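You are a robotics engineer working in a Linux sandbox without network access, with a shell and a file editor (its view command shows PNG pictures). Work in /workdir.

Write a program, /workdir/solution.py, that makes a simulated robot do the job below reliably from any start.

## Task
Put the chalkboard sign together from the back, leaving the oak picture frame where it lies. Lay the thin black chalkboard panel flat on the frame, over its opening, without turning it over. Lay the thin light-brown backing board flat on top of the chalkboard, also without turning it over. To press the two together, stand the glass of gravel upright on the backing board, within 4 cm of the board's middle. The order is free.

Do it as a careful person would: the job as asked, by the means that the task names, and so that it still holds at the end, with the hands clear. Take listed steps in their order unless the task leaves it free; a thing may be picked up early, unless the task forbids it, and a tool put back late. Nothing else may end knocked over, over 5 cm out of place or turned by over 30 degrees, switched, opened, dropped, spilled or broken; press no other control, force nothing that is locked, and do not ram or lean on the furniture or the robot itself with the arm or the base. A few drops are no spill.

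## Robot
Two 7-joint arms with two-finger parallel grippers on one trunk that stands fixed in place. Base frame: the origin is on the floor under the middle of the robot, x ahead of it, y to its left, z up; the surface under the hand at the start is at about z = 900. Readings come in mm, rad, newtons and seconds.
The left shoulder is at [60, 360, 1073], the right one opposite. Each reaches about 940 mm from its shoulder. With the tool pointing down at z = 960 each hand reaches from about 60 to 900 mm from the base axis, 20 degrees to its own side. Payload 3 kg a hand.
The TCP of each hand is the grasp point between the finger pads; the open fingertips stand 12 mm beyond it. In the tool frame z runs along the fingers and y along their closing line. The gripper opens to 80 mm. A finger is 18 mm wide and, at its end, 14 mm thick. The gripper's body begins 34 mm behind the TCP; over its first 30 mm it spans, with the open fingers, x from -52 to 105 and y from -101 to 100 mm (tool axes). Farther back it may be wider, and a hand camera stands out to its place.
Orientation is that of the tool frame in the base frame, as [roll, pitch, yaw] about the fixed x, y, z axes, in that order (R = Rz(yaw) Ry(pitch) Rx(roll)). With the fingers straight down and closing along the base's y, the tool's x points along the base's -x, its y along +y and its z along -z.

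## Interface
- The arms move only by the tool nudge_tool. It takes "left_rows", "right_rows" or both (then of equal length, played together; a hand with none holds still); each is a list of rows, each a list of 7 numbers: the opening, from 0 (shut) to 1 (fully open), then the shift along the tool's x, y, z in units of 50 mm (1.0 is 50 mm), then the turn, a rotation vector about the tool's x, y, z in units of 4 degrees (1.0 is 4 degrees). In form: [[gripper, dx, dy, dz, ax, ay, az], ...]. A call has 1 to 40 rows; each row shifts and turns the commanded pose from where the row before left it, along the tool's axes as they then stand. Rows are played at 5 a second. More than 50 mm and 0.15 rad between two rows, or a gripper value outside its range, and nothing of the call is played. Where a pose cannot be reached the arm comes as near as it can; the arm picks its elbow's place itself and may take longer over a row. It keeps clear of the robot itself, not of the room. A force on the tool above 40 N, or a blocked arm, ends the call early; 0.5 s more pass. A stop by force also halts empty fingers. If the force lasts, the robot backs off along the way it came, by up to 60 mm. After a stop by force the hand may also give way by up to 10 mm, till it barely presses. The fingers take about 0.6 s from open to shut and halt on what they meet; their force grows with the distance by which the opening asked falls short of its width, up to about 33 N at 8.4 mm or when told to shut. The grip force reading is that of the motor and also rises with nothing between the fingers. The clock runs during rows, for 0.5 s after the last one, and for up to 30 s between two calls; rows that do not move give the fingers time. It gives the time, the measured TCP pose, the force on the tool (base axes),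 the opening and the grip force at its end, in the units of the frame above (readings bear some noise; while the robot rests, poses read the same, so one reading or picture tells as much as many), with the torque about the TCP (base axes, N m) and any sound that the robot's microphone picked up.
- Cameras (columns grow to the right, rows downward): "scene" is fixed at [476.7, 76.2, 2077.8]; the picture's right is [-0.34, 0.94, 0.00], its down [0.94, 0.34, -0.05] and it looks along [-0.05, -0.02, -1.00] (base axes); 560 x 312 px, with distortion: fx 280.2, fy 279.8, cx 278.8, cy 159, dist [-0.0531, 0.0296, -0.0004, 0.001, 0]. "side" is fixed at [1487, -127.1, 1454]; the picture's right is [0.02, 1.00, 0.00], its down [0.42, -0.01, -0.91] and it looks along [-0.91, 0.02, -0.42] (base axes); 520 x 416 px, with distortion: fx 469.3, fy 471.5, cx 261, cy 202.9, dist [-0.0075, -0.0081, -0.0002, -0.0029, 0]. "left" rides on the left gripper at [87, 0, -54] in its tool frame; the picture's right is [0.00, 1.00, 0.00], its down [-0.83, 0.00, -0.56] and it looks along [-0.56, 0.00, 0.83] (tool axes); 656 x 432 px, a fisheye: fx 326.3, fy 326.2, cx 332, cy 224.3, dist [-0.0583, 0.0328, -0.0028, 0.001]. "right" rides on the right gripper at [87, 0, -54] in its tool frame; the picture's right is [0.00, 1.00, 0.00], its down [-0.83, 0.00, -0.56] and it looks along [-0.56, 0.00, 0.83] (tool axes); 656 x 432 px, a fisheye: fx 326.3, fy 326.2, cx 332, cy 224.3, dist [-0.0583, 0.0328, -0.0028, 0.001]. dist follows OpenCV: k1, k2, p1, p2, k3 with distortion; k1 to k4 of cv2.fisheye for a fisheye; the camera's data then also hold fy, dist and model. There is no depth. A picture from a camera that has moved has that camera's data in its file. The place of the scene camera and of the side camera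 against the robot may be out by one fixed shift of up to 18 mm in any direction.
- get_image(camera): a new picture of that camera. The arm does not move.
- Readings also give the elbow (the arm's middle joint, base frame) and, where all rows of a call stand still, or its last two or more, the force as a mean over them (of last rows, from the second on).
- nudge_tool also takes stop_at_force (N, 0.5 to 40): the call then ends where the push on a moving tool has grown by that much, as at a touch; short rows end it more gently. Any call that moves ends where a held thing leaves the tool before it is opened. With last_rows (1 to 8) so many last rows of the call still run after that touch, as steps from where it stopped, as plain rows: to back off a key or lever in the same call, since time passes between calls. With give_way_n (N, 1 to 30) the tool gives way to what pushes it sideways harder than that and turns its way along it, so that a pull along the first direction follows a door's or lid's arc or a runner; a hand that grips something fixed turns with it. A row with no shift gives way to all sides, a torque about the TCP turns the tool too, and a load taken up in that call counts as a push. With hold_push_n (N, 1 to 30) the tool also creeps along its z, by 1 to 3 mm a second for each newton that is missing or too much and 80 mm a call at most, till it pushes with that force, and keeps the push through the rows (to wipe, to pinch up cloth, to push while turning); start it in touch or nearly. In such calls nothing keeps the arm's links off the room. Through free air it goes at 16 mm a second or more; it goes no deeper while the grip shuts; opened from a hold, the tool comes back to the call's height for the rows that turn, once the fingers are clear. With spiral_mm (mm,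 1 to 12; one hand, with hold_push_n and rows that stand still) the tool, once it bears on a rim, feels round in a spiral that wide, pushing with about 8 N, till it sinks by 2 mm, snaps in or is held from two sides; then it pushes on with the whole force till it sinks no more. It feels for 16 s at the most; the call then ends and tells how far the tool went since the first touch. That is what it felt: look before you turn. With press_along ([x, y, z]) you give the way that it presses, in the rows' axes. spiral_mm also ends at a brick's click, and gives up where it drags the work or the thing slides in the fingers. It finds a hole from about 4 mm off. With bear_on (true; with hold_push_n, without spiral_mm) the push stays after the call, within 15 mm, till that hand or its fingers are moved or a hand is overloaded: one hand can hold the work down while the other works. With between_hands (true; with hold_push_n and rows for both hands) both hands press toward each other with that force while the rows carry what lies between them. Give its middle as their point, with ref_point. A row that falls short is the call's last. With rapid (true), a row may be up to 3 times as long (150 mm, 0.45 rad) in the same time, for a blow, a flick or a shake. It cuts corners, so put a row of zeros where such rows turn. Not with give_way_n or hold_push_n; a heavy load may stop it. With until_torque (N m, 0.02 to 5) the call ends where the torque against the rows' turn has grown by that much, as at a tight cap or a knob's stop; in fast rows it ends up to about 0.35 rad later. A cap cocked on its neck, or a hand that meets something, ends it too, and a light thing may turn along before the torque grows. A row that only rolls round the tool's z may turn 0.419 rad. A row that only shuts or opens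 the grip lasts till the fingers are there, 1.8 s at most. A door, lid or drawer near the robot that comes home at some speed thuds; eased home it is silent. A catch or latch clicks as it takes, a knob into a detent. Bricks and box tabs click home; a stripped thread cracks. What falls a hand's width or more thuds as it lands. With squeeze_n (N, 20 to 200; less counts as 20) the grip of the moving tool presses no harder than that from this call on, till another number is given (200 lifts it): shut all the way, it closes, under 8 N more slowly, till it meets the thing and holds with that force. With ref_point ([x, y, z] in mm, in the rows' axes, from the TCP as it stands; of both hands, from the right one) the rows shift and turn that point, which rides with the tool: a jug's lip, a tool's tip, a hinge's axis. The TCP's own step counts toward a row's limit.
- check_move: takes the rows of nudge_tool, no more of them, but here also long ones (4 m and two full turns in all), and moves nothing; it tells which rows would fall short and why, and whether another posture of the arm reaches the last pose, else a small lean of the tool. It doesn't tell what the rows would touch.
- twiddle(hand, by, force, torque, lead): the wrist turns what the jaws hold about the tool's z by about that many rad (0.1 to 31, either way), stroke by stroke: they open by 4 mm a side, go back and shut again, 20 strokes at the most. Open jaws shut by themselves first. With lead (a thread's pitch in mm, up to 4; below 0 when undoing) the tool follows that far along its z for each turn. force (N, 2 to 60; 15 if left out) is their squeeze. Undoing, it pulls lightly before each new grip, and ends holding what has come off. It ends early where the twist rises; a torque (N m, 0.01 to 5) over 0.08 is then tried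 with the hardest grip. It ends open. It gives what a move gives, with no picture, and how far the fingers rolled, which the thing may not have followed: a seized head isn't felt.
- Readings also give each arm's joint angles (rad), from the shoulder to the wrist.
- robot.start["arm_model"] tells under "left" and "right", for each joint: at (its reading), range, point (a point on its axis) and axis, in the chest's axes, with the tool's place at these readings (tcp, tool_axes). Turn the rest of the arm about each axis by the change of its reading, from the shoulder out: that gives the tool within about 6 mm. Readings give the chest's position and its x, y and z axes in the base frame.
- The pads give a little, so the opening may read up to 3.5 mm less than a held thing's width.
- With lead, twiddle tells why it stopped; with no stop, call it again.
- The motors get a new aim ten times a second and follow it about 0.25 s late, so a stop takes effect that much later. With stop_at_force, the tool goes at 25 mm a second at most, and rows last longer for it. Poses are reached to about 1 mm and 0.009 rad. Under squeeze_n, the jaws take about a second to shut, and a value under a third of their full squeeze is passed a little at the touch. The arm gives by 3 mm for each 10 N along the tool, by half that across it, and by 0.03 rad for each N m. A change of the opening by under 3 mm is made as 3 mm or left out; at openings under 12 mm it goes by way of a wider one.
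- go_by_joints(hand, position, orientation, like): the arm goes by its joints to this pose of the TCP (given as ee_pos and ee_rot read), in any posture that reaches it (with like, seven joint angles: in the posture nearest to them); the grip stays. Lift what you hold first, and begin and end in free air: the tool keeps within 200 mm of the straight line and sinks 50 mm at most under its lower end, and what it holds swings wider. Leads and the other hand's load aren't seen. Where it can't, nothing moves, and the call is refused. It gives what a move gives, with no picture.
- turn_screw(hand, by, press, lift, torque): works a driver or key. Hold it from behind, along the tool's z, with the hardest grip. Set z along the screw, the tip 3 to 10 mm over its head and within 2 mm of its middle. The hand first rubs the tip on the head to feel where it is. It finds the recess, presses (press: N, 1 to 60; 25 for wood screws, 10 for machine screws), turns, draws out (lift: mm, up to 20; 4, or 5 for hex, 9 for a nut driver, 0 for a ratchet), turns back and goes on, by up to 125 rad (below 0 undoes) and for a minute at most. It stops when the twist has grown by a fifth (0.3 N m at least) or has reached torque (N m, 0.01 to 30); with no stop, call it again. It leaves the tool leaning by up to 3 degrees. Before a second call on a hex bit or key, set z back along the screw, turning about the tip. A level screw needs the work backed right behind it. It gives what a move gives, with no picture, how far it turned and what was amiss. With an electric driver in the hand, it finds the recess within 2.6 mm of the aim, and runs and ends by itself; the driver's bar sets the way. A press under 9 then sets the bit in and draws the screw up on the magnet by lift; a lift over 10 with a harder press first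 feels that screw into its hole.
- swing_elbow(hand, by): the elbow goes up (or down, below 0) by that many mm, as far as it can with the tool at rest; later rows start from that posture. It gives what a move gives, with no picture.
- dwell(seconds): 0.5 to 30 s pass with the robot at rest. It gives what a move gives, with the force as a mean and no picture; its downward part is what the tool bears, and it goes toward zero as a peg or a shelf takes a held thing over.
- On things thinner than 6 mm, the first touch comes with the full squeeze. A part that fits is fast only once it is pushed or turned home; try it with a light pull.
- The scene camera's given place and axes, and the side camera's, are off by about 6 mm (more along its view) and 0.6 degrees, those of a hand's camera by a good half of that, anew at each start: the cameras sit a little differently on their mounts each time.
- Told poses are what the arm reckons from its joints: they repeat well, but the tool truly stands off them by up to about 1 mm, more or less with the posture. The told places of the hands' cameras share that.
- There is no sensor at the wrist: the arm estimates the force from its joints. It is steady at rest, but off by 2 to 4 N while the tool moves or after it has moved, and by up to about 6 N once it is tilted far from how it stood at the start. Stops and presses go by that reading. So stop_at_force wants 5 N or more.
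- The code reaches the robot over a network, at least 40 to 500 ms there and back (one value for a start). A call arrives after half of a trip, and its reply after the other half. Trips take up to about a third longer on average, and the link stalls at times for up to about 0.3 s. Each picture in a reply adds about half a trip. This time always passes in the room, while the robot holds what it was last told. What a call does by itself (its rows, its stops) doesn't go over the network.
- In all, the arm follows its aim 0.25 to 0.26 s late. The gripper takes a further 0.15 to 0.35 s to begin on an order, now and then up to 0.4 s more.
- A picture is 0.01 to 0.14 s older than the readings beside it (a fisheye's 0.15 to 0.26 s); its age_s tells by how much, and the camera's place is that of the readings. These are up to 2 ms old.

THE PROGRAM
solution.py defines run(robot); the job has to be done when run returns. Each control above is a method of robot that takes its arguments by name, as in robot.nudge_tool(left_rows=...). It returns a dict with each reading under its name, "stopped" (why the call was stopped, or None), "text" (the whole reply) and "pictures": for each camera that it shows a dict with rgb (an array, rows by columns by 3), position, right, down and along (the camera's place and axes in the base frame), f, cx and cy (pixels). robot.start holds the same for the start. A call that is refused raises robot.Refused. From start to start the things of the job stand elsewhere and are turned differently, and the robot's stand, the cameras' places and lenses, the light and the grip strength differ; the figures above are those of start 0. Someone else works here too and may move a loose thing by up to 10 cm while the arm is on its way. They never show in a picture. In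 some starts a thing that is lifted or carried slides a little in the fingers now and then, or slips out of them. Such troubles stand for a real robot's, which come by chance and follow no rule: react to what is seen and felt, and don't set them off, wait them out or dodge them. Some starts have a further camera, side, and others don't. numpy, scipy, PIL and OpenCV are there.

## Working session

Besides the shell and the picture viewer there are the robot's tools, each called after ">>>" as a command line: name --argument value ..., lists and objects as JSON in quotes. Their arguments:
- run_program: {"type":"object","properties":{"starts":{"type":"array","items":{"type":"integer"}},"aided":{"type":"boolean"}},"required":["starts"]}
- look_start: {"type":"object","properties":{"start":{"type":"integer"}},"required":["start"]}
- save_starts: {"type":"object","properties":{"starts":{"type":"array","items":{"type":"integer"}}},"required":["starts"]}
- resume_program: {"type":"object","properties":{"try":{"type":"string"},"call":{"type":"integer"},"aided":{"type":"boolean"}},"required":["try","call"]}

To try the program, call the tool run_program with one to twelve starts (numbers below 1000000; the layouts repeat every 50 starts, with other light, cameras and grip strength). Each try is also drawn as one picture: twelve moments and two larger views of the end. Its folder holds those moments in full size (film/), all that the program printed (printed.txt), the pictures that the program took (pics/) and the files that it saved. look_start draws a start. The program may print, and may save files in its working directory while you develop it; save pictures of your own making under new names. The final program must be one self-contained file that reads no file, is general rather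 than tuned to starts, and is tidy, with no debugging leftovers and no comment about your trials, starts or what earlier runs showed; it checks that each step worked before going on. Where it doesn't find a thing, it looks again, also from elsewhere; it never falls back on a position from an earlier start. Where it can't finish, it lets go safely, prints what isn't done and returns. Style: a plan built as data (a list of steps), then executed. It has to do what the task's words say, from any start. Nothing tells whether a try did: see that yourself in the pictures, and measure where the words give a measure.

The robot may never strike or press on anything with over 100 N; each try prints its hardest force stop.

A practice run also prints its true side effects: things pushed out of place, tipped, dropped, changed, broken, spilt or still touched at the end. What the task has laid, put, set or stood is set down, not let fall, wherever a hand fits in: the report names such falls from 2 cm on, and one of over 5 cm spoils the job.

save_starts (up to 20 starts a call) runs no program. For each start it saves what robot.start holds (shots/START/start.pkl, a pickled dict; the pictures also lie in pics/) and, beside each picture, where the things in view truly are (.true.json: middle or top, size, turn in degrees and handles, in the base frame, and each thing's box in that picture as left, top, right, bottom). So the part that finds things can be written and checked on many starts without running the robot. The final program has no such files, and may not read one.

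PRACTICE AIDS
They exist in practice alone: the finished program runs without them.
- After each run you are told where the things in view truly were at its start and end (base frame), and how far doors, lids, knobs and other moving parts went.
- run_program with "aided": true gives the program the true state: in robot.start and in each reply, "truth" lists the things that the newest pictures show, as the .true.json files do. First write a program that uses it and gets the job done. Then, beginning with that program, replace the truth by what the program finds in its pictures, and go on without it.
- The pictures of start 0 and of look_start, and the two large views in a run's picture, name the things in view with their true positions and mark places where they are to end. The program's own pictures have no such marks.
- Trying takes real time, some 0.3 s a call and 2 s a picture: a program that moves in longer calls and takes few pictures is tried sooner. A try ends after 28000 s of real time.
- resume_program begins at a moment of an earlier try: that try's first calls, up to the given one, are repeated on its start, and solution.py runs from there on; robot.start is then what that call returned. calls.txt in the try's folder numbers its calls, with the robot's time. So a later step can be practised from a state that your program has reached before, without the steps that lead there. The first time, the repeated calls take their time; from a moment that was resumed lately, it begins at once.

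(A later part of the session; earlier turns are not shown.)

View /tmp/a.png

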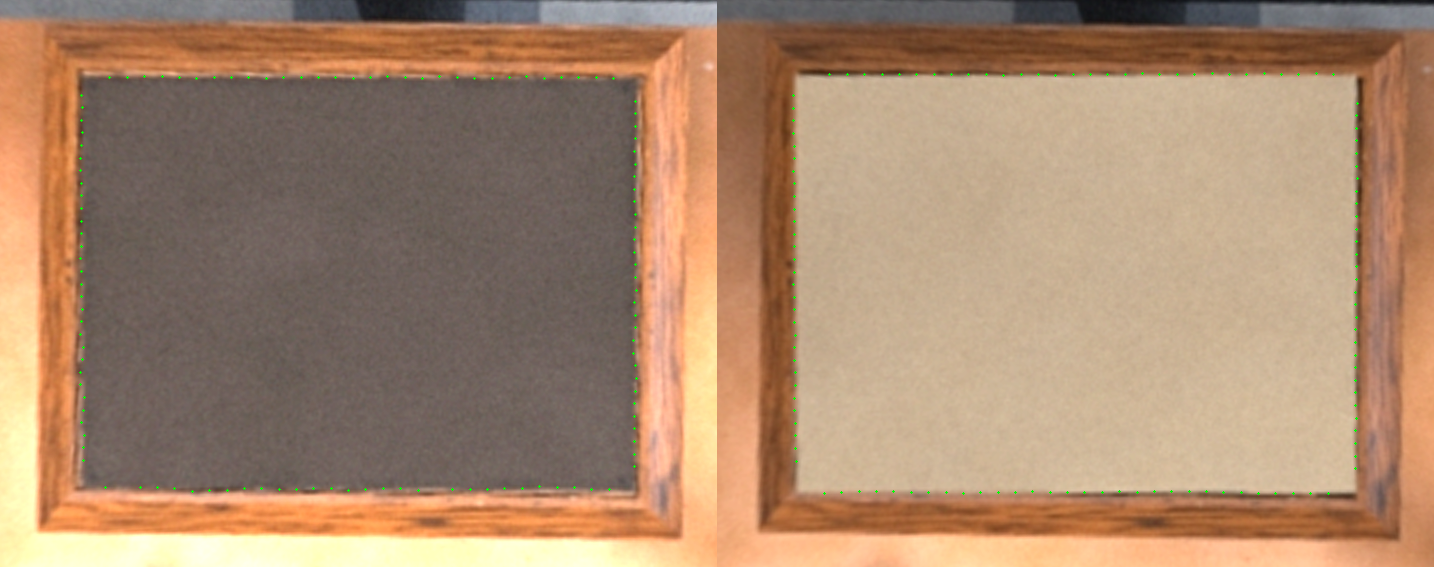

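```bash
cd /workdir; ls; ls src dev; wc -l src/*.py; cat src/e_job.py
```

```text
__pycache__
build.sh
dev
final_v1.py
mont.py
pics
runs
shots
solution.py
src
src_old
src_old2
start0
summ.py
summ2.py
v
dev:
am.py
ball.py
base.py
cam.py
dbg.py
e1.py
e2.py
e3.py
e4.py
e5.py
e6.py
e7.py
e8.py
ed.py
force.py
force2.py
force3.py
g1.py
g2.py
ikcmp.py
kin.py
lv.py
map.py
probe.py
prof.py
s1.py
sim.py
sim2.py
study1.py
study2.py
t1.py
t2.py
t3.py
t4.py
t5.py
t_release.py
tf.py
tg.py
tg2.py
tn.py
to.py
tr.py
tv.py
wrap.py

src:
a_head.py
b_vision.py
c_robot.py
d_plan.py
e_job.py
  151 src/a_head.py
  297 src/b_vision.py
  207 src/c_robot.py
  447 src/d_plan.py
  639 src/e_job.py
 1741 total

# ---------------------------------------------------------------- the job

PANELS = ('chalkboard', 'backing board')
ON_TABLE_Z = TABLE_Z + PANEL_THICK
LIGHT_PUSH, DRAG_PUSH = 6, 10       # newtons
WIGGLE = np.array([(0, 0, 0), (1, 1, 0), (-1, 1, 0), (-1, -1, 0), (1, -1, 0), (0, 0, 0)])


def overview(hand, shift=(0, 0, 0)):
    return eye(mirrored(hand, 470, 300, 1420) + shift, mirrored(hand, 470, 260, TABLE_Z))


def mismatch(one, other):
    """How far apart, at the most, the corners of a panel in these two poses are."""
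    return np.linalg.norm((one.p - other.p)[:2]) + np.hypot(*PANEL_HALF) * abs(wrap(one.yaw - other.yaw, np.pi))


@dataclass
class Load:
    """What a hand carries."""
    name: str
    hand: str
    hold: Pose              # the tool's pose in the thing's axes
    trail: list             # the thing's poses since it was gripped
    edge: Edge = None       # where a panel is held
    view: View = None       # how the glass looked to the hand that gripped it
    way: list = None        # the poses through which the glass is to go


class Job:
    """The steps of the job, and what is known between them."""

    def __init__(self, robot):
        self.rig = Rig(robot)
        self.planner = Planner(self.rig)
        self.mounts = {hand: flat(0, 0, 0, 0) for hand in SIDE}
        self.casts = {hand: np.zeros(3) for hand in SIDE}
        self.overviews = {}
        self.hands = {}
        self.load = None
        self.doubts = []
        self.finished = set()
        self.setbacks = 0

    # ---- looking

    def view(self, hand, picture=None):
        return View(picture or self.rig.picture(hand), self.mounts[hand], self.casts[hand])

    def reach(self, hand, goal):
        """Takes the empty hand to the goal, if there is a free way, and tells whether there was."""
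        here = self.rig.pose(hand)
        if np.linalg.norm(here.p - goal.p) < 5 and np.abs(here.R - goal.R).max() < 0.03:
            return True
        way, _ = self.planner.route(hand, goal)
        if way:
            self.rig.move(hand, way)
        return bool(way)

    def park(self, hand):
        """Brings the hand back to its overview and the arm into its usual posture, if need be by its joints."""
        rig, goal = self.rig, overview(hand)
        usual = rig.arms[hand].posture_for(goal)
        if not self.reach(hand, goal) or np.abs(rig.angles(hand) - usual).max() > 1.6:
            if rig.pose(hand).p[2] < 1200:
                rig.move(hand, [hoisted(hand, rig.pose(hand), 1200, 320)], step=20)
            rig.go_by_joints(hand, goal, usual)
        rig.raise_elbow(hand)

    def views(self, hand, target, places):
        """Views of the target from one place after the other, as far as the hand can get there."""
        for place in places:
            if self.reach(hand, eye(np.array(place, float), target)):
                view = self.view(hand)
                self.notice_glass(view)
                yield view

    def notice_glass(self, view):
        """Notes the glass anew if the view plainly shows it in another place on the table."""
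        planner, foot = self.planner, find_glass(view, TABLE_Z, least=0.45)
        if foot is not None and not planner.over_frame(foot) and np.linalg.norm(foot - planner.glass) > 15:
            if DEBUG: DEBUG.append(('changed', 'glass', foot))
            planner.note_glass(foot)

    def search_panel(self, name, views):
        """Finds the panel, lying on the table or on the frame, in the first view that shows it."""
        for view in views:
            sightings = [find_panel(view, name, z, self.planner.edge) for z in (ON_TABLE_Z, RESTING_Z[name])]
            best = best_of(sighting for sighting, raised in zip(sightings, (False, True))
                           if sighting and self.planner.over_frame(sighting.pose.p) == raised)
            if best:
                self.planner.note_panel(name, best.pose)
                return best.pose
        raise Setback(f'the {name} was not found')

    def locate_panel(self, name):
        hand, last = self.hands[name], self.planner.panels[name].p
        x, side = np.clip(last[0], 420, 520), SIDE[hand]
        places = [(x, last[1] - side * 50, 1380), (x + 30, last[1] + side * 50, 1350), (480, side * 150, 1400)]
        return self.search_panel(name, self.views(hand, last, places))

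    def frame_views(self, hand):
        """Views of the frame from above; if one shows it in another place, that is noted."""
        frame = self.planner.frame
        places = [mirrored(hand, *place) + (min(frame.p[0], 540), frame.p[1], 0)
                  for place in ((0, 50, 1380), (0, 50, 1330), (-40, 100, 1340), (40, 140, 1370), (0, 210, 1400))]
        for view in self.views(hand, frame.p, places):
            moved = None if fit_frame(view, frame) else find_frame(view)
            if moved and mismatch(moved.pose, frame) > 20:
                if DEBUG: log(' CHANGED frame', moved.pose.p)
                self.planner.note_frame(moved.pose)
            yield view

    def search_rebate(self, hand):
        """The frame's pose, measured by the chalkboard that lies in it, or else by its opening.

        Shadows and glare can mislead, so the opening has to agree with the frame's outline or with another view.
        """
        earlier = []
        for view in self.frame_views(hand):
            outline = best_of([fit_frame(view, self.planner.frame), find_frame(view)])
            if not outline:
                continue
            if 'chalkboard' in self.finished:
                board = fit_panel(view, 'chalkboard', outline.pose.raised_to(RESTING_Z['chalkboard']), reach=14)
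                if not board:
                    self.finished.remove('chalkboard')
                    raise Setback('the chalkboard is not seen in the frame')
                if len(board.edge) > TWO_SIDES:
                    return board.pose
                continue
            opening = fit_opening(view, outline.pose)
            if opening and len(opening.edge) > TWO_SIDES:
                if any(mismatch(opening.pose, other.pose) < 3 for other in (outline, *earlier)):
                    return opening.pose
                earlier.append(opening)
        raise Setback('the frame was not found')

    def locate_rebate(self, hand):
        """Measures the frame, and once more if the camera was not right above it."""
        for _ in range(2):
            last = self.planner.frame
            self.planner.note_frame(self.search_rebate(hand))
            if np.linalg.norm((self.planner.frame.p - last.p)[:2]) < 40:
                return

    def watch_panel(self, name):
        """Posts the free hand where its camera sees the other one work."""
        watcher = OTHER[self.hands[name]]
        goals = (eye(mirrored(watcher, 450, y, 1400), mirrored(watcher, 390, -300, TABLE_Z)) for y in (60, 130, 200))
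        if not any(self.reach(watcher, goal) for goal in goals):
            raise Setback(f'the {watcher} hand has no free way to its lookout')

    def confirm_panel(self, name):
        """Makes sure, through the free hand's camera, that the panel still lies where it is thought to."""
        view, panel = self.view(OTHER[self.hands[name]]), self.planner.panels[name]
        sighting = fit_panel(view, name, panel)
        if DEBUG: DEBUG.append(('confirm', sighting and round(mismatch(sighting.pose, panel), 1)))
        if not sighting or mismatch(sighting.pose, panel) > 14:
            self.doubt(f'the {name} is not seen where it was', panel.p)

    def doubt(self, text, place, times=1):
        """A glance can err: it makes a setback only so many times while the thing is measured in the same place."""
        if sum(text == earlier and np.linalg.norm(place - where) < 5 for earlier, where in self.doubts) < times:
            self.doubts.append((text, place))
            raise Setback(text)

    # ---- getting to know the table

    def calibrate(self, hand, name, first):
        """Finds how the hand's camera sits on its mount, from three views of one panel."""
        middle, side = first.pose.p, SIDE[hand]
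        x = max(middle[0], 400)
        sightings = [first]
        for place, yaw in (((x, middle[1] + side * 280, 1300), 0), ((x, middle[1] - side * 40, 1300), side * rad(80))):
            places = (np.array(place) - share * mirrored(hand, 0, 70, -20) for share in (0, 1, 2))
            if any(self.reach(hand, eye(place, at_height(place, TABLE_Z), yaw)) for place in places):
                sightings.append(find_panel(self.view(hand), name, ON_TABLE_Z))
        error = mount_error(sightings) if len(sightings) == 3 and all(sightings) else None
        if error is None and self.setbacks < 3:
            raise Setback(f'the views of the {name} did not agree')
        self.mounts[hand] = self.mounts[hand] @ (error or flat(0, 0, 0, 0))

    def survey_panels(self, _):
        """Takes an overview with each hand, gives each panel to the hand on its side and calibrates the cameras."""
        rig = self.rig
        shift = 50 * heading(2.4 * self.setbacks) * min(self.setbacks, 1)
        rig.move_all({hand: [rig.pose(hand).raised_to(1260), overview(hand, shift)] for hand in SIDE})
        self.overviews = {hand: rig.picture(hand) for hand in SIDE}
        for hand, picture in self.overviews.items():
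            self.casts[hand] = self.casts[hand] + self.view(hand, picture).colour_cast()
        self.hands = {}
        for name in PANELS:
            for hand, picture in self.overviews.items():
                sighting = find_panel(self.view(hand, picture), name, ON_TABLE_Z)
                if sighting and SIDE[hand] * sighting.pose.p[1] > 0:
                    break
            else:
                raise Setback(f'the {name} was not found')
            self.planner.note_panel(name, sighting.pose)
            if hand not in self.hands.values():
                self.calibrate(hand, name, sighting)
            self.hands[name] = hand

    def survey_table(self, _):
        """Finds the glass, the frame, the table's edge and what must not be touched."""
        rig, planner = self.rig, self.planner
        rig.move_all({hand: [eye(mirrored(hand, 560, 220, 1400), mirrored(hand, 780, 120, TABLE_Z))] for hand in SIDE})
        overviews = [self.view(hand, self.overviews[hand]) for hand in SIDE]
        views = [*map(self.view, SIDE), *overviews]
        glass = next((foot for foot in (find_glass(view, TABLE_Z) for view in views) if foot is not None), None)
        if glass is None:
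            raise Setback('the glass was not found')
        planner.note_glass(glass)
        glimpse = best_of(map(find_frame, overviews))
        between_panels = flat(*np.mean([panel.p for panel in planner.panels.values()], 0), 0)
        planner.note_frame(glimpse.pose if glimpse else between_panels)
        self.park('left')
        self.locate_rebate('right')
        edges = list(filter(None, (find_table_edge(view, planner.frame) for view in overviews)))
        if not edges:
            raise Setback("the table's edge was not found")
        planner.note_table(min(edges))
        known = [planner.solids[name] for name in ('frame', 'rebate', 'glass', *PANELS)]
        clutter = [find_clutter(view, planner.edge, known) for view in overviews]
        clutter = np.vstack([points[side * points[:, 1] > 150] for side, points in zip(SIDE.values(), clutter)])
        glue_gun = find_glue_gun(views)
        if len(glue_gun) < 200 and self.setbacks < 3:
            raise Setback('the glue gun was not found')
        planner.note_obstacles(glue_gun, clutter)
        self.finished.add('table')

    # ---- sliding a panel

    def touch_down(self, hand, surface_z):
        """Lowers the fingertips onto a surface at this height."""
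        goal = self.rig.pose(hand).raised_to(surface_z + FINGERTIP - 8)
        for _ in range(3):
            touched = self.rig.feel(hand, goal, step=4)
            if self.rig.pose(hand).p[2] < surface_z + FINGERTIP + 12:
                break
        else:
            raise Setback('the fingertips met something too high up')
        if not touched:
            raise Setback('the fingertips met nothing')

    def set_fingertips_on(self, hand, panel, goal, opening=1):
        """Touches the panel where the hand can drag it to the goal from, and gives the hand's pose at the goal."""
        plan = self.planner.rubbing(hand, panel, goal, opening)
        if not plan:
            raise Setback(f'the {hand} hand has no free way to press on the panel')
        self.rig.opening[hand] = opening
        self.rig.move(hand, plan[0])
        self.touch_down(hand, panel.p[2])
        return plan[1]

    def press(self, hand, rows, push=LIGHT_PUSH, **options):
        """Plays the rows with the fingertips pressed on what they touch."""
        down = self.rig.pose(hand).R.T @ -UP
        rows = self.rig.rests(hand, 3) + rows
        return self.rig.play({hand: rows}, hold_push_n=push, press_along=down.tolist(), **options)

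    def lift_fingertips(self, hand):
        self.rig.move(hand, [self.rig.pose(hand).shifted(UP * 45)], step=15)

    def rub(self, hand, way, step, push=LIGHT_PUSH):
        """Slides the pressed fingertips along the way and lifts them."""
        height = self.rig.pose(hand).p[2]
        stopped = self.press(hand, self.rig.rows(hand, [pose.raised_to(height) for pose in way], step, 0.06), push)
        if DEBUG: log(' rubbed at %.1f' % self.rig.pose(hand).p[2], round(np.degrees(np.arcsin(-self.rig.pose(hand).R[2, 2]))))
        self.lift_fingertips(hand)
        if stopped:
            raise Setback(f'the fingertips were stopped: {stopped}')

    def drag(self, name, goal):
        end = self.set_fingertips_on(self.hands[name], self.planner.panels[name], goal)
        self.confirm_panel(name)
        self.rub(self.hands[name], [end], step=8, push=DRAG_PUSH)
        self.planner.note_panel(name, goal)

    def pinch(self, name, way, edge):
        """Comes along the way, slips the fingers over the panel's jutting edge and shuts them."""
        hand, panel = self.hands[name], self.planner.panels[name]
        self.rig.opening[hand] = PINCH_OPENING
        self.rig.move(hand, way)
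        self.confirm_panel(name)
        if self.rig.feel(hand, edge.grip(hand, panel), step=5, force=9):
            raise Setback(f'the hand met something on its way to the {name}')
< truncated lines 365-388 >
...  return next(((edge, *plan) for edge, plan in plans if plan), None)

    def edges_of(self, name):
        edges = self.planner.edges_to_take(self.hands[name], name, self.planner.panels[name])
        if not edges:
            raise Setback(f'the hand has no room to lay the {name} on the frame')
        return edges

    def bring_to_edge(self, name):
        """Drags and turns the panel till a level hand can take it at the table's edge."""
        hand = self.hands[name]
        self.locate_panel(name)
        if self.on_frame(name):
            return
        self.watch_panel(name)
        measured = True
        for _ in range(12):
            panel, edges = self.planner.panels[name], self.edges_of(name)
            if self.pickup_of(name, edges):
                return
            slides = SlideMap(self.planner, hand, name, panel, edges)
            turning = self.planner.turning(hand, name, panel, edges, slides)
            if turning:
                self.turn_panel(name, *turning)
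                measured = False
                continue
            if measured:
                goal = self.planner.dragging(name, panel, slides)
                if not goal:
                    break
                self.drag(name, goal)
            self.locate_panel(name)
            measured = True
        raise Setback(f'the {name} could not be brought to where the hand can take it')

    # ---- carrying and laying a panel

    def carry(self, way, step=25, angle=0.07):
        for pose in way:
            self.rig.move(self.load.hand, [pose], step, angle)
            self.load.trail.append(pose @ self.load.hold.inverse())

    def sight_load(self, view):
        """The carried panel's pose as it is thought to be, and as it is seen (less any droop) or None."""
        load, tool = self.load, self.rig.pose(self.load.hand)
        expected = tool @ load.hold.inverse()
        along, seen, most = load.edge.of(expected)[1], None, 0
        for droop in (0, 3, 6, 9):
            sighting = fit_panel(view, load.name, expected.turned(tool.p, along, -rad(droop)), reach=20)
            if sighting and len(sighting.edge) > 1.15 * most:
                seen, most = sighting.pose.turned(tool.p, along, rad(droop)), len(sighting.edge)
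                if DEBUG: DEBUG.append(('droop', droop, most))
        if DEBUG: DEBUG.append(('hold', seen, expected))
        return expected, seen

    def measure_hold(self, view):
        """Notes how the carried panel sits in the fingers and tells by how much that changed."""
        expected, seen = self.sight_load(view)
        if not seen:
            raise Setback(f'the {self.load.name} is not seen in the hand')
        self.load.hold = seen.inverse() @ self.rig.pose(self.load.hand)
        return mismatch(seen, expected)

    def pick_up_panel(self, name):
        if self.on_frame(name):
            return
        hand, panel = self.hands[name], self.planner.panels[name]
        plan = self.pickup_of(name, self.edges_of(name))
        if not plan:
            raise Setback(f'the hand cannot take the {name} where it lies')
        edge, way, lift = plan
        self.pinch(name, way, edge)
        self.load = Load(name, hand, panel.inverse() @ self.rig.pose(hand), [panel], edge)
        self.carry(lift, step=15, angle=0.05)
        if not self.rig.holds(hand):
            raise Setback(f'the {name} did not come along')
        expected, seen = self.sight_load(self.view(OTHER[hand]))
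        if not seen or mismatch(seen, expected) > 15:
            self.doubt(f'the {name} does not sit in the fingers as it was gripped', panel.p, times=2)
        self.rig.raise_elbow(hand)

    def lay_panel(self, name):
        """Carries the panel over the frame, sets its far edge on the ledge and lowers the other."""
        if self.on_frame(name):
            return
        rig, load, hand = self.rig, self.load, self.load.hand
        self.locate_rebate(OTHER[hand])
        ways = (self.planner.carry_way(hand, name, load.hold, load.edge, rig.angles(hand), leeway=leeway)
                for leeway in (0, 4))
        way = next(filter(None, ways), None)
        if not way:
            raise Setback(f'there is no free way to carry the {name}')
        self.carry(way[:-1])
        rest = resting_pose(hand, self.planner.frame, load.edge, name)
        propped = propped_pose(rest, load.edge)
        for _ in range(3):
            self.carry([propped.shifted(UP * HOVER) @ load.hold], step=12, angle=0.05)
            view = self.view(OTHER[hand])
            if self.measure_hold(view) < 4:
                break
        if name == 'chalkboard' and not fit_frame(view, self.planner.frame):
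            self.doubt('the frame is not seen where it was', self.planner.frame.p)
        rig.move(hand, [propped.shifted(UP * 8) @ load.hold], step=6)
        rig.move(hand, [propped @ load.hold], step=3)
        self.release_panel(name, rest)

    def release_panel(self, name, rest):
        """One hand lowers the propped panel while the other keeps it from following the finger that is drawn away."""
        rig, hand, edge = self.rig, self.load.hand, self.load.edge
        helper, way = OTHER[hand], release_way(rig.pose(hand), rest, edge)
        rig.set_fingers(hand, 1, rows=7)
        self.load = None
        leaning = propped_pose(rest, edge, LAY_RISE - OPENING / 2)
        normal, _, distance, _ = edge.of(leaning)
        spot = leaning.shifted((35 - distance) * normal)
        self.planner.note_panel(name, leaning)
        try:
            self.set_fingertips_on(helper, spot, spot, opening=0)
            self.press(helper, rig.rests(helper, 3), bear_on=True)
        finally:
            rig.move(hand, way[:2], step=5, angle=0.04)
            rig.move(hand, way[2:], step=3)
            rig.move(hand, [way[-1].backed(40)], step=15)
            self.planner.note_panel(name, rest)
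        self.lift_fingertips(helper)
        rig.opening[helper] = 1

    def seat_panel(self, name):
        """The hand that measured the rebate presses on the panel and nudges it till it lies square in there."""
        hand = OTHER[self.hands[name]]
        self.park(self.hands[name])
        for attempt, allowed in enumerate((0, 2, 2.5, 3, 4, 6, 12)):
            panel, frame = self.search_panel(name, self.frame_views(hand)), self.planner.frame
            if not self.on_frame(name):
                raise Setback(f'the {name} lies on the table')
            if DEBUG: DEBUG.append(('seat', (panel.p - frame.p)[:2].round(1), float(round(np.degrees(wrap(panel.yaw - frame.yaw, np.pi)), 2))))
            if mismatch(panel, frame) < allowed:
                self.finished.add(name)
                return self.park(hand)
            goal = flat(*frame.p[:2], panel.p[2], panel.yaw + wrap(frame.yaw - panel.yaw, np.pi))
            end = self.set_fingertips_on(hand, panel, goal)
            self.rub(hand, [end.shifted(shift * min(1.5 + 0.5 * attempt, 3)) for shift in WIGGLE], step=3)
        raise Setback(f'the {name} does not settle in the rebate')

    # ---- the glass

    def locate_glass(self, hand):
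        """Measures the glass from close above; it may stand on the table or on the board."""
        last = self.planner.glass
        toward = unit(at_height(last - mirrored(hand, *SHOULDER), 0))
        places = [last - back * toward + UP * up for back, up in ((140, 400), (230, 400), (310, 400), (350, 470))]
        for view in self.views(hand, last + UP * 80, places):
            for z in (TABLE_Z, RESTING_Z['backing board']):
                foot = find_glass(view, z)
                if foot is not None and self.planner.over_frame(foot) == (z > TABLE_Z):
                    self.planner.note_glass(foot)
                    return foot
        raise Setback('the glass was not found')

    def confirm_glass(self, hand):
        """Makes sure from just above that the glass still stands where it was measured."""
        foot = self.planner.glass
        seen, plainness = fit_glass(self.view(hand), foot, 40)
        if DEBUG: DEBUG.append(('rim', (seen - foot)[:2].round(1), round(float(plainness), 2)))
        if plainness < 0.2 or np.linalg.norm(seen - foot) > 10:
            self.doubt('the glass is not seen where it was', foot)

    def glass_goal(self):
        return at_height(self.planner.frame.p, RESTING_Z['backing board'])

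    def glass_in_place(self):
        return np.linalg.norm(self.planner.glass - self.glass_goal()) < 25

    def pick_up_glass(self, _):
        rig, planner = self.rig, self.planner
        for hand in sorted(SIDE, key=lambda hand: -SIDE[hand] * planner.glass[1]):
            self.park(OTHER[hand])
            self.locate_glass(hand)
            if self.glass_in_place():
                return
            plan = planner.glass_pickup(hand, self.glass_goal())
            if plan:
                break
        else:
            raise Setback('neither hand has a free way to the glass')
        way, before, grip, onward = plan
        rig.opening[hand] = 1
        rig.move(hand, way)
        self.confirm_glass(hand)
        if rig.feel(hand, before, step=5, force=8) or rig.feel(hand, grip, step=4, force=8):
            raise Setback('the hand met something on its way round the glass')
        rig.set_fingers(hand, (2 * GLASS_RADIUS - 9) / OPENING, rows=2)
        if not rig.holds(hand):
            raise Setback('the fingers did not shut round the glass')
        stand = flat(*planner.glass, 0)
        self.load = Load('glass', hand, stand.inverse() @ rig.pose(hand), [stand], view=self.view(hand), way=onward)

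    def set_glass_down(self):
        """Lowers the glass from the last place on its trail and tells whether it was felt to touch."""
        load, self.load = self.load, None
        here = load.trail[-1]
        foot = at_height(here.p, RESTING_Z['backing board'] if self.planner.over_frame(here.p) else TABLE_Z)
        self.planner.note_glass(foot)
        self.rig.move(load.hand, [here @ load.hold], step=12)
        goal = here.raised_to(foot[2] - 10) @ load.hold
        for _ in range(2):
            touched = self.rig.feel(load.hand, goal, step=3, force=6)
            if self.rig.pose(load.hand).p[2] < goal.p[2] + 14:
                break
        self.let_go(load.hand)
        return touched

    def bring_glass_to_frame(self, name):
        """Carries the glass low over the table, watching that it stays in the fingers.

        A slanted hand, as a far glass needs it, holds little more than the rim: it takes a new grip by the frame.
        """
        while not self.glass_in_place():
            load, stand = self.load, self.planner.glass
            for pose in load.way[:2]:
                self.carry([pose @ load.hold], step=12, angle=0.06)
                if DEBUG: log(' force', self.rig.reply[load.hand + '_contact_force'], self.rig.width(load.hand), round(np.degrees(np.arcsin(-load.hold.R[2, 2]))))
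                if not glass_stayed(load.view, self.view(load.hand), stand):
                    self.doubt('the glass has slid in the fingers', stand, times=3)
            if -load.hold.R[2, 2] > np.sin(rad(70)) or np.linalg.norm(load.way[1].p - load.way[0].p) < 40:
                return
            self.set_glass_down()
            self.pick_up_glass(name)

    def stand_glass(self, _):
        if self.glass_in_place():
            return
        self.carry([pose @ self.load.hold for pose in self.load.way[2:]], step=18, angle=0.06)
        if not self.set_glass_down():
            raise Setback('the glass did not touch the board')

    def check_sign(self, _):
        hand = min(SIDE, key=lambda hand: self.rig.pose(hand).p[2])
        self.locate_glass(hand)
        if not self.glass_in_place():
            raise Setback("the glass does not stand at the board's middle")
        self.park(hand)
        self.finished.add('glass')

    # ---- after a setback

    def note_fall(self, load):
        """Notes a thing that has slipped out as lying under the place where the hand lost it."""
        lost = self.rig.pose(load.hand) @ load.hold.inverse()
        raised = self.planner.over_frame(lost.p)
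        if load.name == 'glass':
            self.planner.note_glass(at_height(lost.p, RESTING_Z['backing board'] if raised else TABLE_Z))
        else:
            self.planner.note_panel(load.name, flat(*lost.p[:2], FRAME_TOP_Z if raised else ON_TABLE_Z, lost.yaw))

    def put_back(self):
        load = self.load
        if not self.rig.holds(load.hand):
            self.note_fall(load)
        elif load.name == 'glass':
            self.set_glass_down()
            return
        else:
            while load.trail:
                self.rig.move(load.hand, [load.trail.pop() @ load.hold], step=15, angle=0.05)
        self.load = None
        self.let_go(load.hand)

    def clear_hands(self):
        """Puts back what is carried and draws the hands away."""
        low = [hand for hand in SIDE if self.rig.pose(hand).p[2] < 1030 and not (self.load and self.load.hand == hand)]
        for hand in low:
            self.let_go(hand)
        if self.load:
            self.put_back()
        for hand in sorted(SIDE, key=lambda hand: -self.rig.pose(hand).p[2]):
            self.rig.opening[hand] = 1
            self.park(hand)


@dataclass
class Step:
    action: callable
    thing: str
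    words: str


PLAN = [
    Step(Job.survey_panels, 'table', 'find the two panels'),
    Step(Job.survey_table, 'table', 'find the other things on the table'),
    *(Step(action, name, words.format(name)) for name in PANELS for action, words in (
        (Job.bring_to_edge, "slide the {} to the table's edge"),
        (Job.pick_up_panel, 'pick up the {}'),
        (Job.lay_panel, 'lay the {} on the frame'),
        (Job.seat_panel, 'seat the {} in the rebate'))),
    Step(Job.pick_up_glass, 'glass', 'pick up the glass'),
    Step(Job.bring_glass_to_frame, 'glass', 'bring the glass to the frame'),
    Step(Job.stand_glass, 'glass', 'stand the glass on the backing board'),
    Step(Job.check_sign, 'glass', 'check the sign'),
]
MOST_SETBACKS = 12


def recover(job, robot):
    for _ in range(3):
        try:
            return job.clear_hands()
        except (Setback, robot.Refused) as trouble:
            print(f'Could not clear the hands: {trouble}')


def run(robot):
    """Works through the plan; after a setback, the thing in hand is begun afresh."""
    job = Job(robot)
    while True:
        todo = [step for step in PLAN if step.thing not in job.finished]
        if not todo:
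            return print('The sign is put together and the glass stands on it.')
        if job.setbacks > MOST_SETBACKS:
            return print('Not done:', '; '.join(step.words for step in todo))
        try:
            for step in todo:
                step.action(job, step.thing)
        except (Setback, robot.Refused) as trouble:
            print(f'Could not {step.words}: {trouble}')
            job.setbacks += 1
            recover(job, robot)
```

```bash
cd /workdir; cat src/a_head.py; cat src/c_robot.py
```

```text
"""Puts a chalkboard sign together: chalkboard into the frame, backing board on it, glass on top.

Each panel is slid over the table's near edge with the fingertips, turned so that a level hand can
take it by its faces, carried over, lowered far edge first and nudged home in the frame's rebate.
Lengths are in mm and angles in radians, in the robot's base frame.
"""
from dataclasses import dataclass
from itertools import product

import cv2
import numpy as np
from scipy.ndimage import gaussian_filter1d, grey_erosion, label, map_coordinates, maximum_filter
from scipy.optimize import least_squares
from scipy.spatial import cKDTree
from scipy.spatial.distance import cdist
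from scipy.spatial.transform import Rotation

TABLE_Z = 900.0
PANEL_HALF = (124.5, 167.0)
PANEL_THICK = 2.0
FRAME_HALF = (159.5, 202.0)
FRAME_SHOULDER_Z = 921.0        # top of the frame's outer wall
LEDGE_Z = 937.0                 # floor of the rebate that takes the panels
LEDGE_WIDTH = 7.0
FRAME_TOP_Z = 942.0
GLASS_RADIUS = 36.5
GLASS_HEIGHT = 100.0
GLUE_GUN_HEIGHT = 216.0
FINGERTIP = 12.0                # from the TCP to the fingertips
OPENING = 80.0

SIDE = {'left': 1, 'right': -1}
OTHER = {'left': 'right', 'right': 'left'}
UP = np.array([0.0, 0.0, 1.0])
rad = np.radians


class Setback(Exception):
    """A step did not work out; the text tells what was seen or felt."""


# ---------------------------------------------------------------- geometry

def unit(vector):
    return np.asarray(vector, float) / np.linalg.norm(vector)


def turn(axis, angle):
    return Rotation.from_rotvec(unit(axis) * angle).as_matrix()


def heading(angle):
    return np.array([np.cos(angle), np.sin(angle), 0.0])


def bearing(vector):
    return float(np.arctan2(vector[1], vector[0]))


def wrap(angle, period=2 * np.pi):
    return (angle + period / 2) % period - period / 2


def at_height(point, z):
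    return np.array([point[0], point[1], z], float)


def axes_from(z, y):
    z = unit(z)
    y = unit(y - z * np.dot(y, z))
    return np.column_stack([np.cross(y, z), y, z])


@dataclass
class Pose:
    p: np.ndarray
    R: np.ndarray

    def __matmul__(self, other):
        return Pose(self.p + self.R @ other.p, self.R @ other.R)

    def inverse(self):
        return Pose(-self.R.T @ self.p, self.R.T)

    def place(self, points):
        return self.p + np.asarray(points) @ self.R.T

    def shifted(self, shift):
        return Pose(self.p + shift, self.R)

    def backed(self, distance):
        return self.shifted(-distance * self.R[:, 2])

    def raised_to(self, z):
        return Pose(at_height(self.p, z), self.R)

    def turned(self, point, axis, angle):
        R = turn(axis, angle)
        return Pose(point + R @ (self.p - point), R @ self.R)

    @property
    def yaw(self):
        return bearing(self.R[:, 0])


def flat(x, y, z, yaw):
    return Pose(np.array([x, y, z], float), turn(UP, yaw))


def steps_between(start, way, step, angle):
    """The way cut into poses at most `step` and `angle` apart."""
    poses = []
    for goal in way:
        spin = Rotation.from_matrix(start.R.T @ goal.R).as_rotvec()
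        count = int(max(np.linalg.norm(goal.p - start.p) / step, np.linalg.norm(spin) / angle)) + 1
        shares = np.arange(1, count + 1) / count
        turns = Rotation.from_rotvec(np.outer(shares, spin)).as_matrix()
        poses += [Pose(start.p + s * (goal.p - start.p), start.R @ R) for s, R in zip(shares, turns)]
        start = goal
    return poses


def sides_of(pose, half):
    """Outward normal, direction, distance from the middle and half length of a rectangle's sides."""
    x, y = pose.R[:, 0], pose.R[:, 1]
    return [(x, y, half[0], half[1]), (y, -x, half[1], half[0]),
            (-x, -y, half[0], half[1]), (-y, x, half[1], half[0])]


@dataclass
class Block:
    """An upright box that reaches down to the floor; `top` is the middle of its top."""
    top: Pose
    half: tuple
    margin: float = 0.0

    def distance(self, points):
        local = (points - self.top.p) @ self.top.R
        over = np.concatenate([np.abs(local[..., :2]) - self.half, local[..., 2:]], -1)
        return np.linalg.norm(over.clip(0), axis=-1) + over.max(-1).clip(None, 0) - self.margin


class Cloud:
    """A thing known only by points on it."""

    def __init__(self, points, margin):
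        self.tree, self.margin = cKDTree(points), margin

    def distance(self, points):
        return self.tree.query(points, distance_upper_bound=150)[0].clip(0, 150) - self.margin


# ---------------------------------------------------------------- the robot

CAMERA_PLACE = np.array([87.0, 0.0, -54.0])
CAMERA_SIGHT = np.array([-0.41, 0.0, 0.91])        # middle of what the fingers leave in view
SHOULDER = np.array([60.0, 360.0, 1073.0])
ELBOW_Z = 1365.0                                   # with the elbow this high the wrist is at its freest
LEAST_BEND = 0.72                                  # of the elbow; with less the arm is all but stretched out
WRIST = 210.0                                      # behind the TCP

# Balls (x, y, z, radius) in the tool frame that fill the gripper's body, its camera and the wrist.
HAND_BALLS = np.array(
    [(x, y, z, 10) for x, y, z in product(np.linspace(-42, 42, 4), np.linspace(-91, 91, 7), (-44, -72, -100))]
    + [(x, y, z, 20) for x, y, z in product((60, 85), (-20, 20), (-54, -85))]
    + [(0, 0, z, 52) for z in (-120, -160, -205, -240)] + [(x, 0, -130, 35) for x in (-45, 45)])


def mirrored(hand, x, y, z):
    return np.array([x, SIDE[hand] * y, z], float)


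def pointing(azimuth, pitch):
    """Tool axes with the fingers closing level, `pitch` below the horizon, the camera underneath."""
    return axes_from(heading(azimuth) * np.cos(pitch) - UP * np.sin(pitch), heading(azimuth + np.pi / 2))


def level_hand(hand, point, direction):
    """The tool lying on its side, one finger above the other."""
    return Pose(np.asarray(point, float), axes_from(direction, -SIDE[hand] * UP))


def eye(place, target, yaw=0.0):
    """The tool's pose that puts its camera at a place, looking at a target."""
    R = axes_from(target - place, heading(yaw + np.pi / 2)) @ axes_from(CAMERA_SIGHT, np.array([0, 1, 0])).T
    return Pose(place - R @ CAMERA_PLACE, R)


class Arm:
    """Foresees the postures that an arm takes along a way."""

    def __init__(self, model, chest, side):
        self.side = side
        self.home = np.array(model['at'])
        self.low, self.high = (np.array(model['range']) + (0.06, -0.06)).T
        self.low[3] = LEAST_BEND
        self.points = np.array(model['point']) + chest
        self.axes = np.array([unit(axis) for axis in model['axis']])
        self.crosses = np.array([np.cross(np.eye(3), axis) for axis in self.axes])
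        self.tool = Pose(np.array(model['tcp']) + chest,
                         Rotation.from_matrix(np.array(model['tool_axes']).T).as_matrix())

    def forward(self, angles):
        """The tool's pose, and a point and the direction of each joint's axis."""
        change = (angles - self.home)[:, None, None]
        turns = np.eye(3) + np.sin(change) * self.crosses + (1 - np.cos(change)) * (self.crosses @ self.crosses)
        R, shift, points, axes = np.eye(3), np.zeros(3), np.empty((7, 3)), np.empty((7, 3))
        for j in range(7):
            points[j], axes[j] = R @ self.points[j] + shift, R @ self.axes[j]
            R = R @ turns[j]
            shift = points[j] - R @ self.points[j]
        return Pose(shift, R) @ self.tool, points, axes

    @staticmethod
    def jacobian(tool, points, axes):
        return np.hstack([np.cross(axes, tool.p - points) / 300, axes])

    def improved(self, angles, jacobian, error):
        """One damped step of the joints against the error; those at their limits leave the work to the others."""
        for _ in range(2):
            wanted = angles + jacobian @ np.linalg.solve(jacobian.T @ jacobian + 4e-4 * np.eye(6), error)
            allowed = wanted.clip(self.low, self.high)
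            stuck = (allowed != wanted) & (np.abs(allowed - angles) < 0.001)
            if not stuck.any():
                break
            jacobian = jacobian * ~stuck[:, None]
        return allowed

    def follow(self, angles, poses):
        """The posture at each pose in turn, or None if one is out of reach."""
        postures = []
        for goal in poses:
            for _ in range(12):
                tool, points, axes = self.forward(angles)
                error = np.append((goal.p - tool.p) / 300, Rotation.from_matrix(goal.R @ tool.R.T).as_rotvec())
                if np.linalg.norm(error) < 0.003:
                    break
                angles = self.improved(angles, self.jacobian(tool, points, axes), error)
            else:
                return None
            postures.append(angles)
        return postures

    def elbow_height(self, angles):
        return self.forward(angles)[1][3, 2]

    def with_elbow_raised(self, angles):
        """The posture after the elbow has swung up, the tool at rest."""
        tool = self.forward(angles)[0]
        while self.elbow_height(angles) < ELBOW_Z - 5:
            free = np.linalg.svd(self.jacobian(*self.forward(angles)))[0][:, -1] * 0.05
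            swung = self.follow(max(angles + free, angles - free, key=self.elbow_height), [tool])
            if not swung or self.elbow_height(swung[0]) < self.elbow_height(angles) + 0.7:
                break
            angles = swung[0]
        return angles

    def posture_for(self, *way):
        """The posture at the end of a way from the arm's starting pose, or None."""
        postures = self.follow(self.home, steps_between(self.tool, way, 60, 0.3))
        return postures and postures[-1]

    def balls(self, angles):
        """Balls (x, y, z, radius) that fill the arm from its shoulder, the first four, to the gripper's body."""
        tool, points, axes = self.forward(angles)
        wrist, back, inward = points[4], self.side * axes[4], -self.side * axes[5]
        links = ([(*(points[1] + offset * axes[1] - sink * UP), 60)
                  for offset, sink in ((-80, 0), (80, 0), (-35, 70), (35, 70))]
                 + [(*(points[1] + share * (points[2] - points[1])), 68) for share in (0.5, 0.85)]
                 + [(*(points[3] + offset * axes[3]), 66) for offset in (-50, 50)]
                 + [(*(wrist + offset * back), 60) for offset in (250, 320, 384)]
                 + [(*(wrist + offset * back + 75 * inward), 52) for offset in (0, 60, 120, 180)]
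                 + [(*(wrist + offset * inward), 54) for offset in (-30, 20)])
        return np.vstack([links, np.column_stack([tool.place(HAND_BALLS[:, :3]), HAND_BALLS[:, 3]])])


class Rig:
    """The robot's controls in terms of poses."""

    def __init__(self, robot):
        self.robot = robot
        self.reply = robot.start
        chest = np.array(robot.start['chest position'])
        self.arms = {hand: Arm(robot.start['arm_model'][hand], chest, side) for hand, side in SIDE.items()}
        self.opening = {hand: 1.0 for hand in SIDE}

    def pose(self, hand):
        return Pose(np.array(self.reply[hand + '_ee_pos'], float),
                    Rotation.from_euler('xyz', self.reply[hand + '_ee_rot']).as_matrix())

    def angles(self, hand):
        return np.array(self.reply[hand + '_joint angles'], float)

    def width(self, hand):
        return self.reply[hand + '_gripper_width']

    def holds(self, hand):
        """Whether the fingers, given time to settle, are kept apart by something."""
        self.reply = self.robot.dwell(seconds=1.5)
        return self.width(hand) > self.opening[hand] * OPENING + 0.8 and self.reply[hand + '_finger_force'] > 5

    def picture(self, hand):
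        self.reply = self.robot.dwell(seconds=0.5)
        return self.robot.get_image(camera=hand)['pictures'][hand]

    def rests(self, hand, count):
        return [[self.opening[hand]] + [0] * 6] * count

    def rows(self, hand, way, step, angle):
        poses = [self.pose(hand)] + steps_between(self.pose(hand), way, step, angle)
        moves = [before.inverse() @ after for before, after in zip(poses, poses[1:])]
        return [[self.opening[hand], *(move.p / 50), *(Rotation.from_matrix(move.R).as_rotvec() / rad(4))]
                for move in moves]

    def play(self, rows, **options):
        """Plays each hand's rows and tells why they were stopped, if they were."""
        count = max(map(len, rows.values()))
        for first in range(0, count, 40):
            batch = {}
            for hand, own in rows.items():
                padded = own + self.rests(hand, count - len(own))
                batch[hand + '_rows'] = np.array(padded[first:first + 40], float).tolist()
            self.reply = self.robot.nudge_tool(**batch, **options)
            if self.reply['stopped']:
                return self.reply['stopped']
        return None

    def move(self, hand, way, step=40, angle=0.11, **options):
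        """Moves along the way, which has to be free."""
        self.move_all({hand: way}, step, angle, **options)

    def move_all(self, ways, step=40, angle=0.11, **options):
        stopped = self.play({hand: self.rows(hand, way, step, angle) for hand, way in ways.items()}, **options)
        if stopped:
            raise Setback(f'a move was stopped: {stopped}')
        for hand, way in ways.items():
            if np.linalg.norm(self.pose(hand).p - way[-1].p) > 12:
                raise Setback(f'the {hand} hand fell short of its aim')

    def feel(self, hand, goal, step=3, force=5):
        """Creeps toward the goal and tells whether something was touched on the way."""
        return bool(self.play({hand: self.rows(hand, [goal], step, 0.05)}, stop_at_force=force))

    def set_fingers(self, hand, opening, rows=1, **options):
        shares = np.linspace(self.opening[hand], opening, rows + 1)[1:]
        self.opening[hand] = opening
        self.play({hand: [[share] + [0] * 6 for share in [*shares, opening, opening, opening]]}, **options)

    def go_by_joints(self, hand, goal, posture):
        angles = Rotation.from_matrix(goal.R).as_euler('xyz')
        if DEBUG: log(' BY JOINTS', hand, self.angles(hand))
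        self.reply = self.robot.go_by_joints(hand=hand, position=goal.p.tolist(), orientation=angles.tolist(),
                                             like=posture.tolist())

    def raise_elbow(self, hand):
        missing = ELBOW_Z - self.reply[hand + '_elbow'][2]
        if missing > 10:
            self.reply = self.robot.swing_elbow(hand=hand, by=missing)
```

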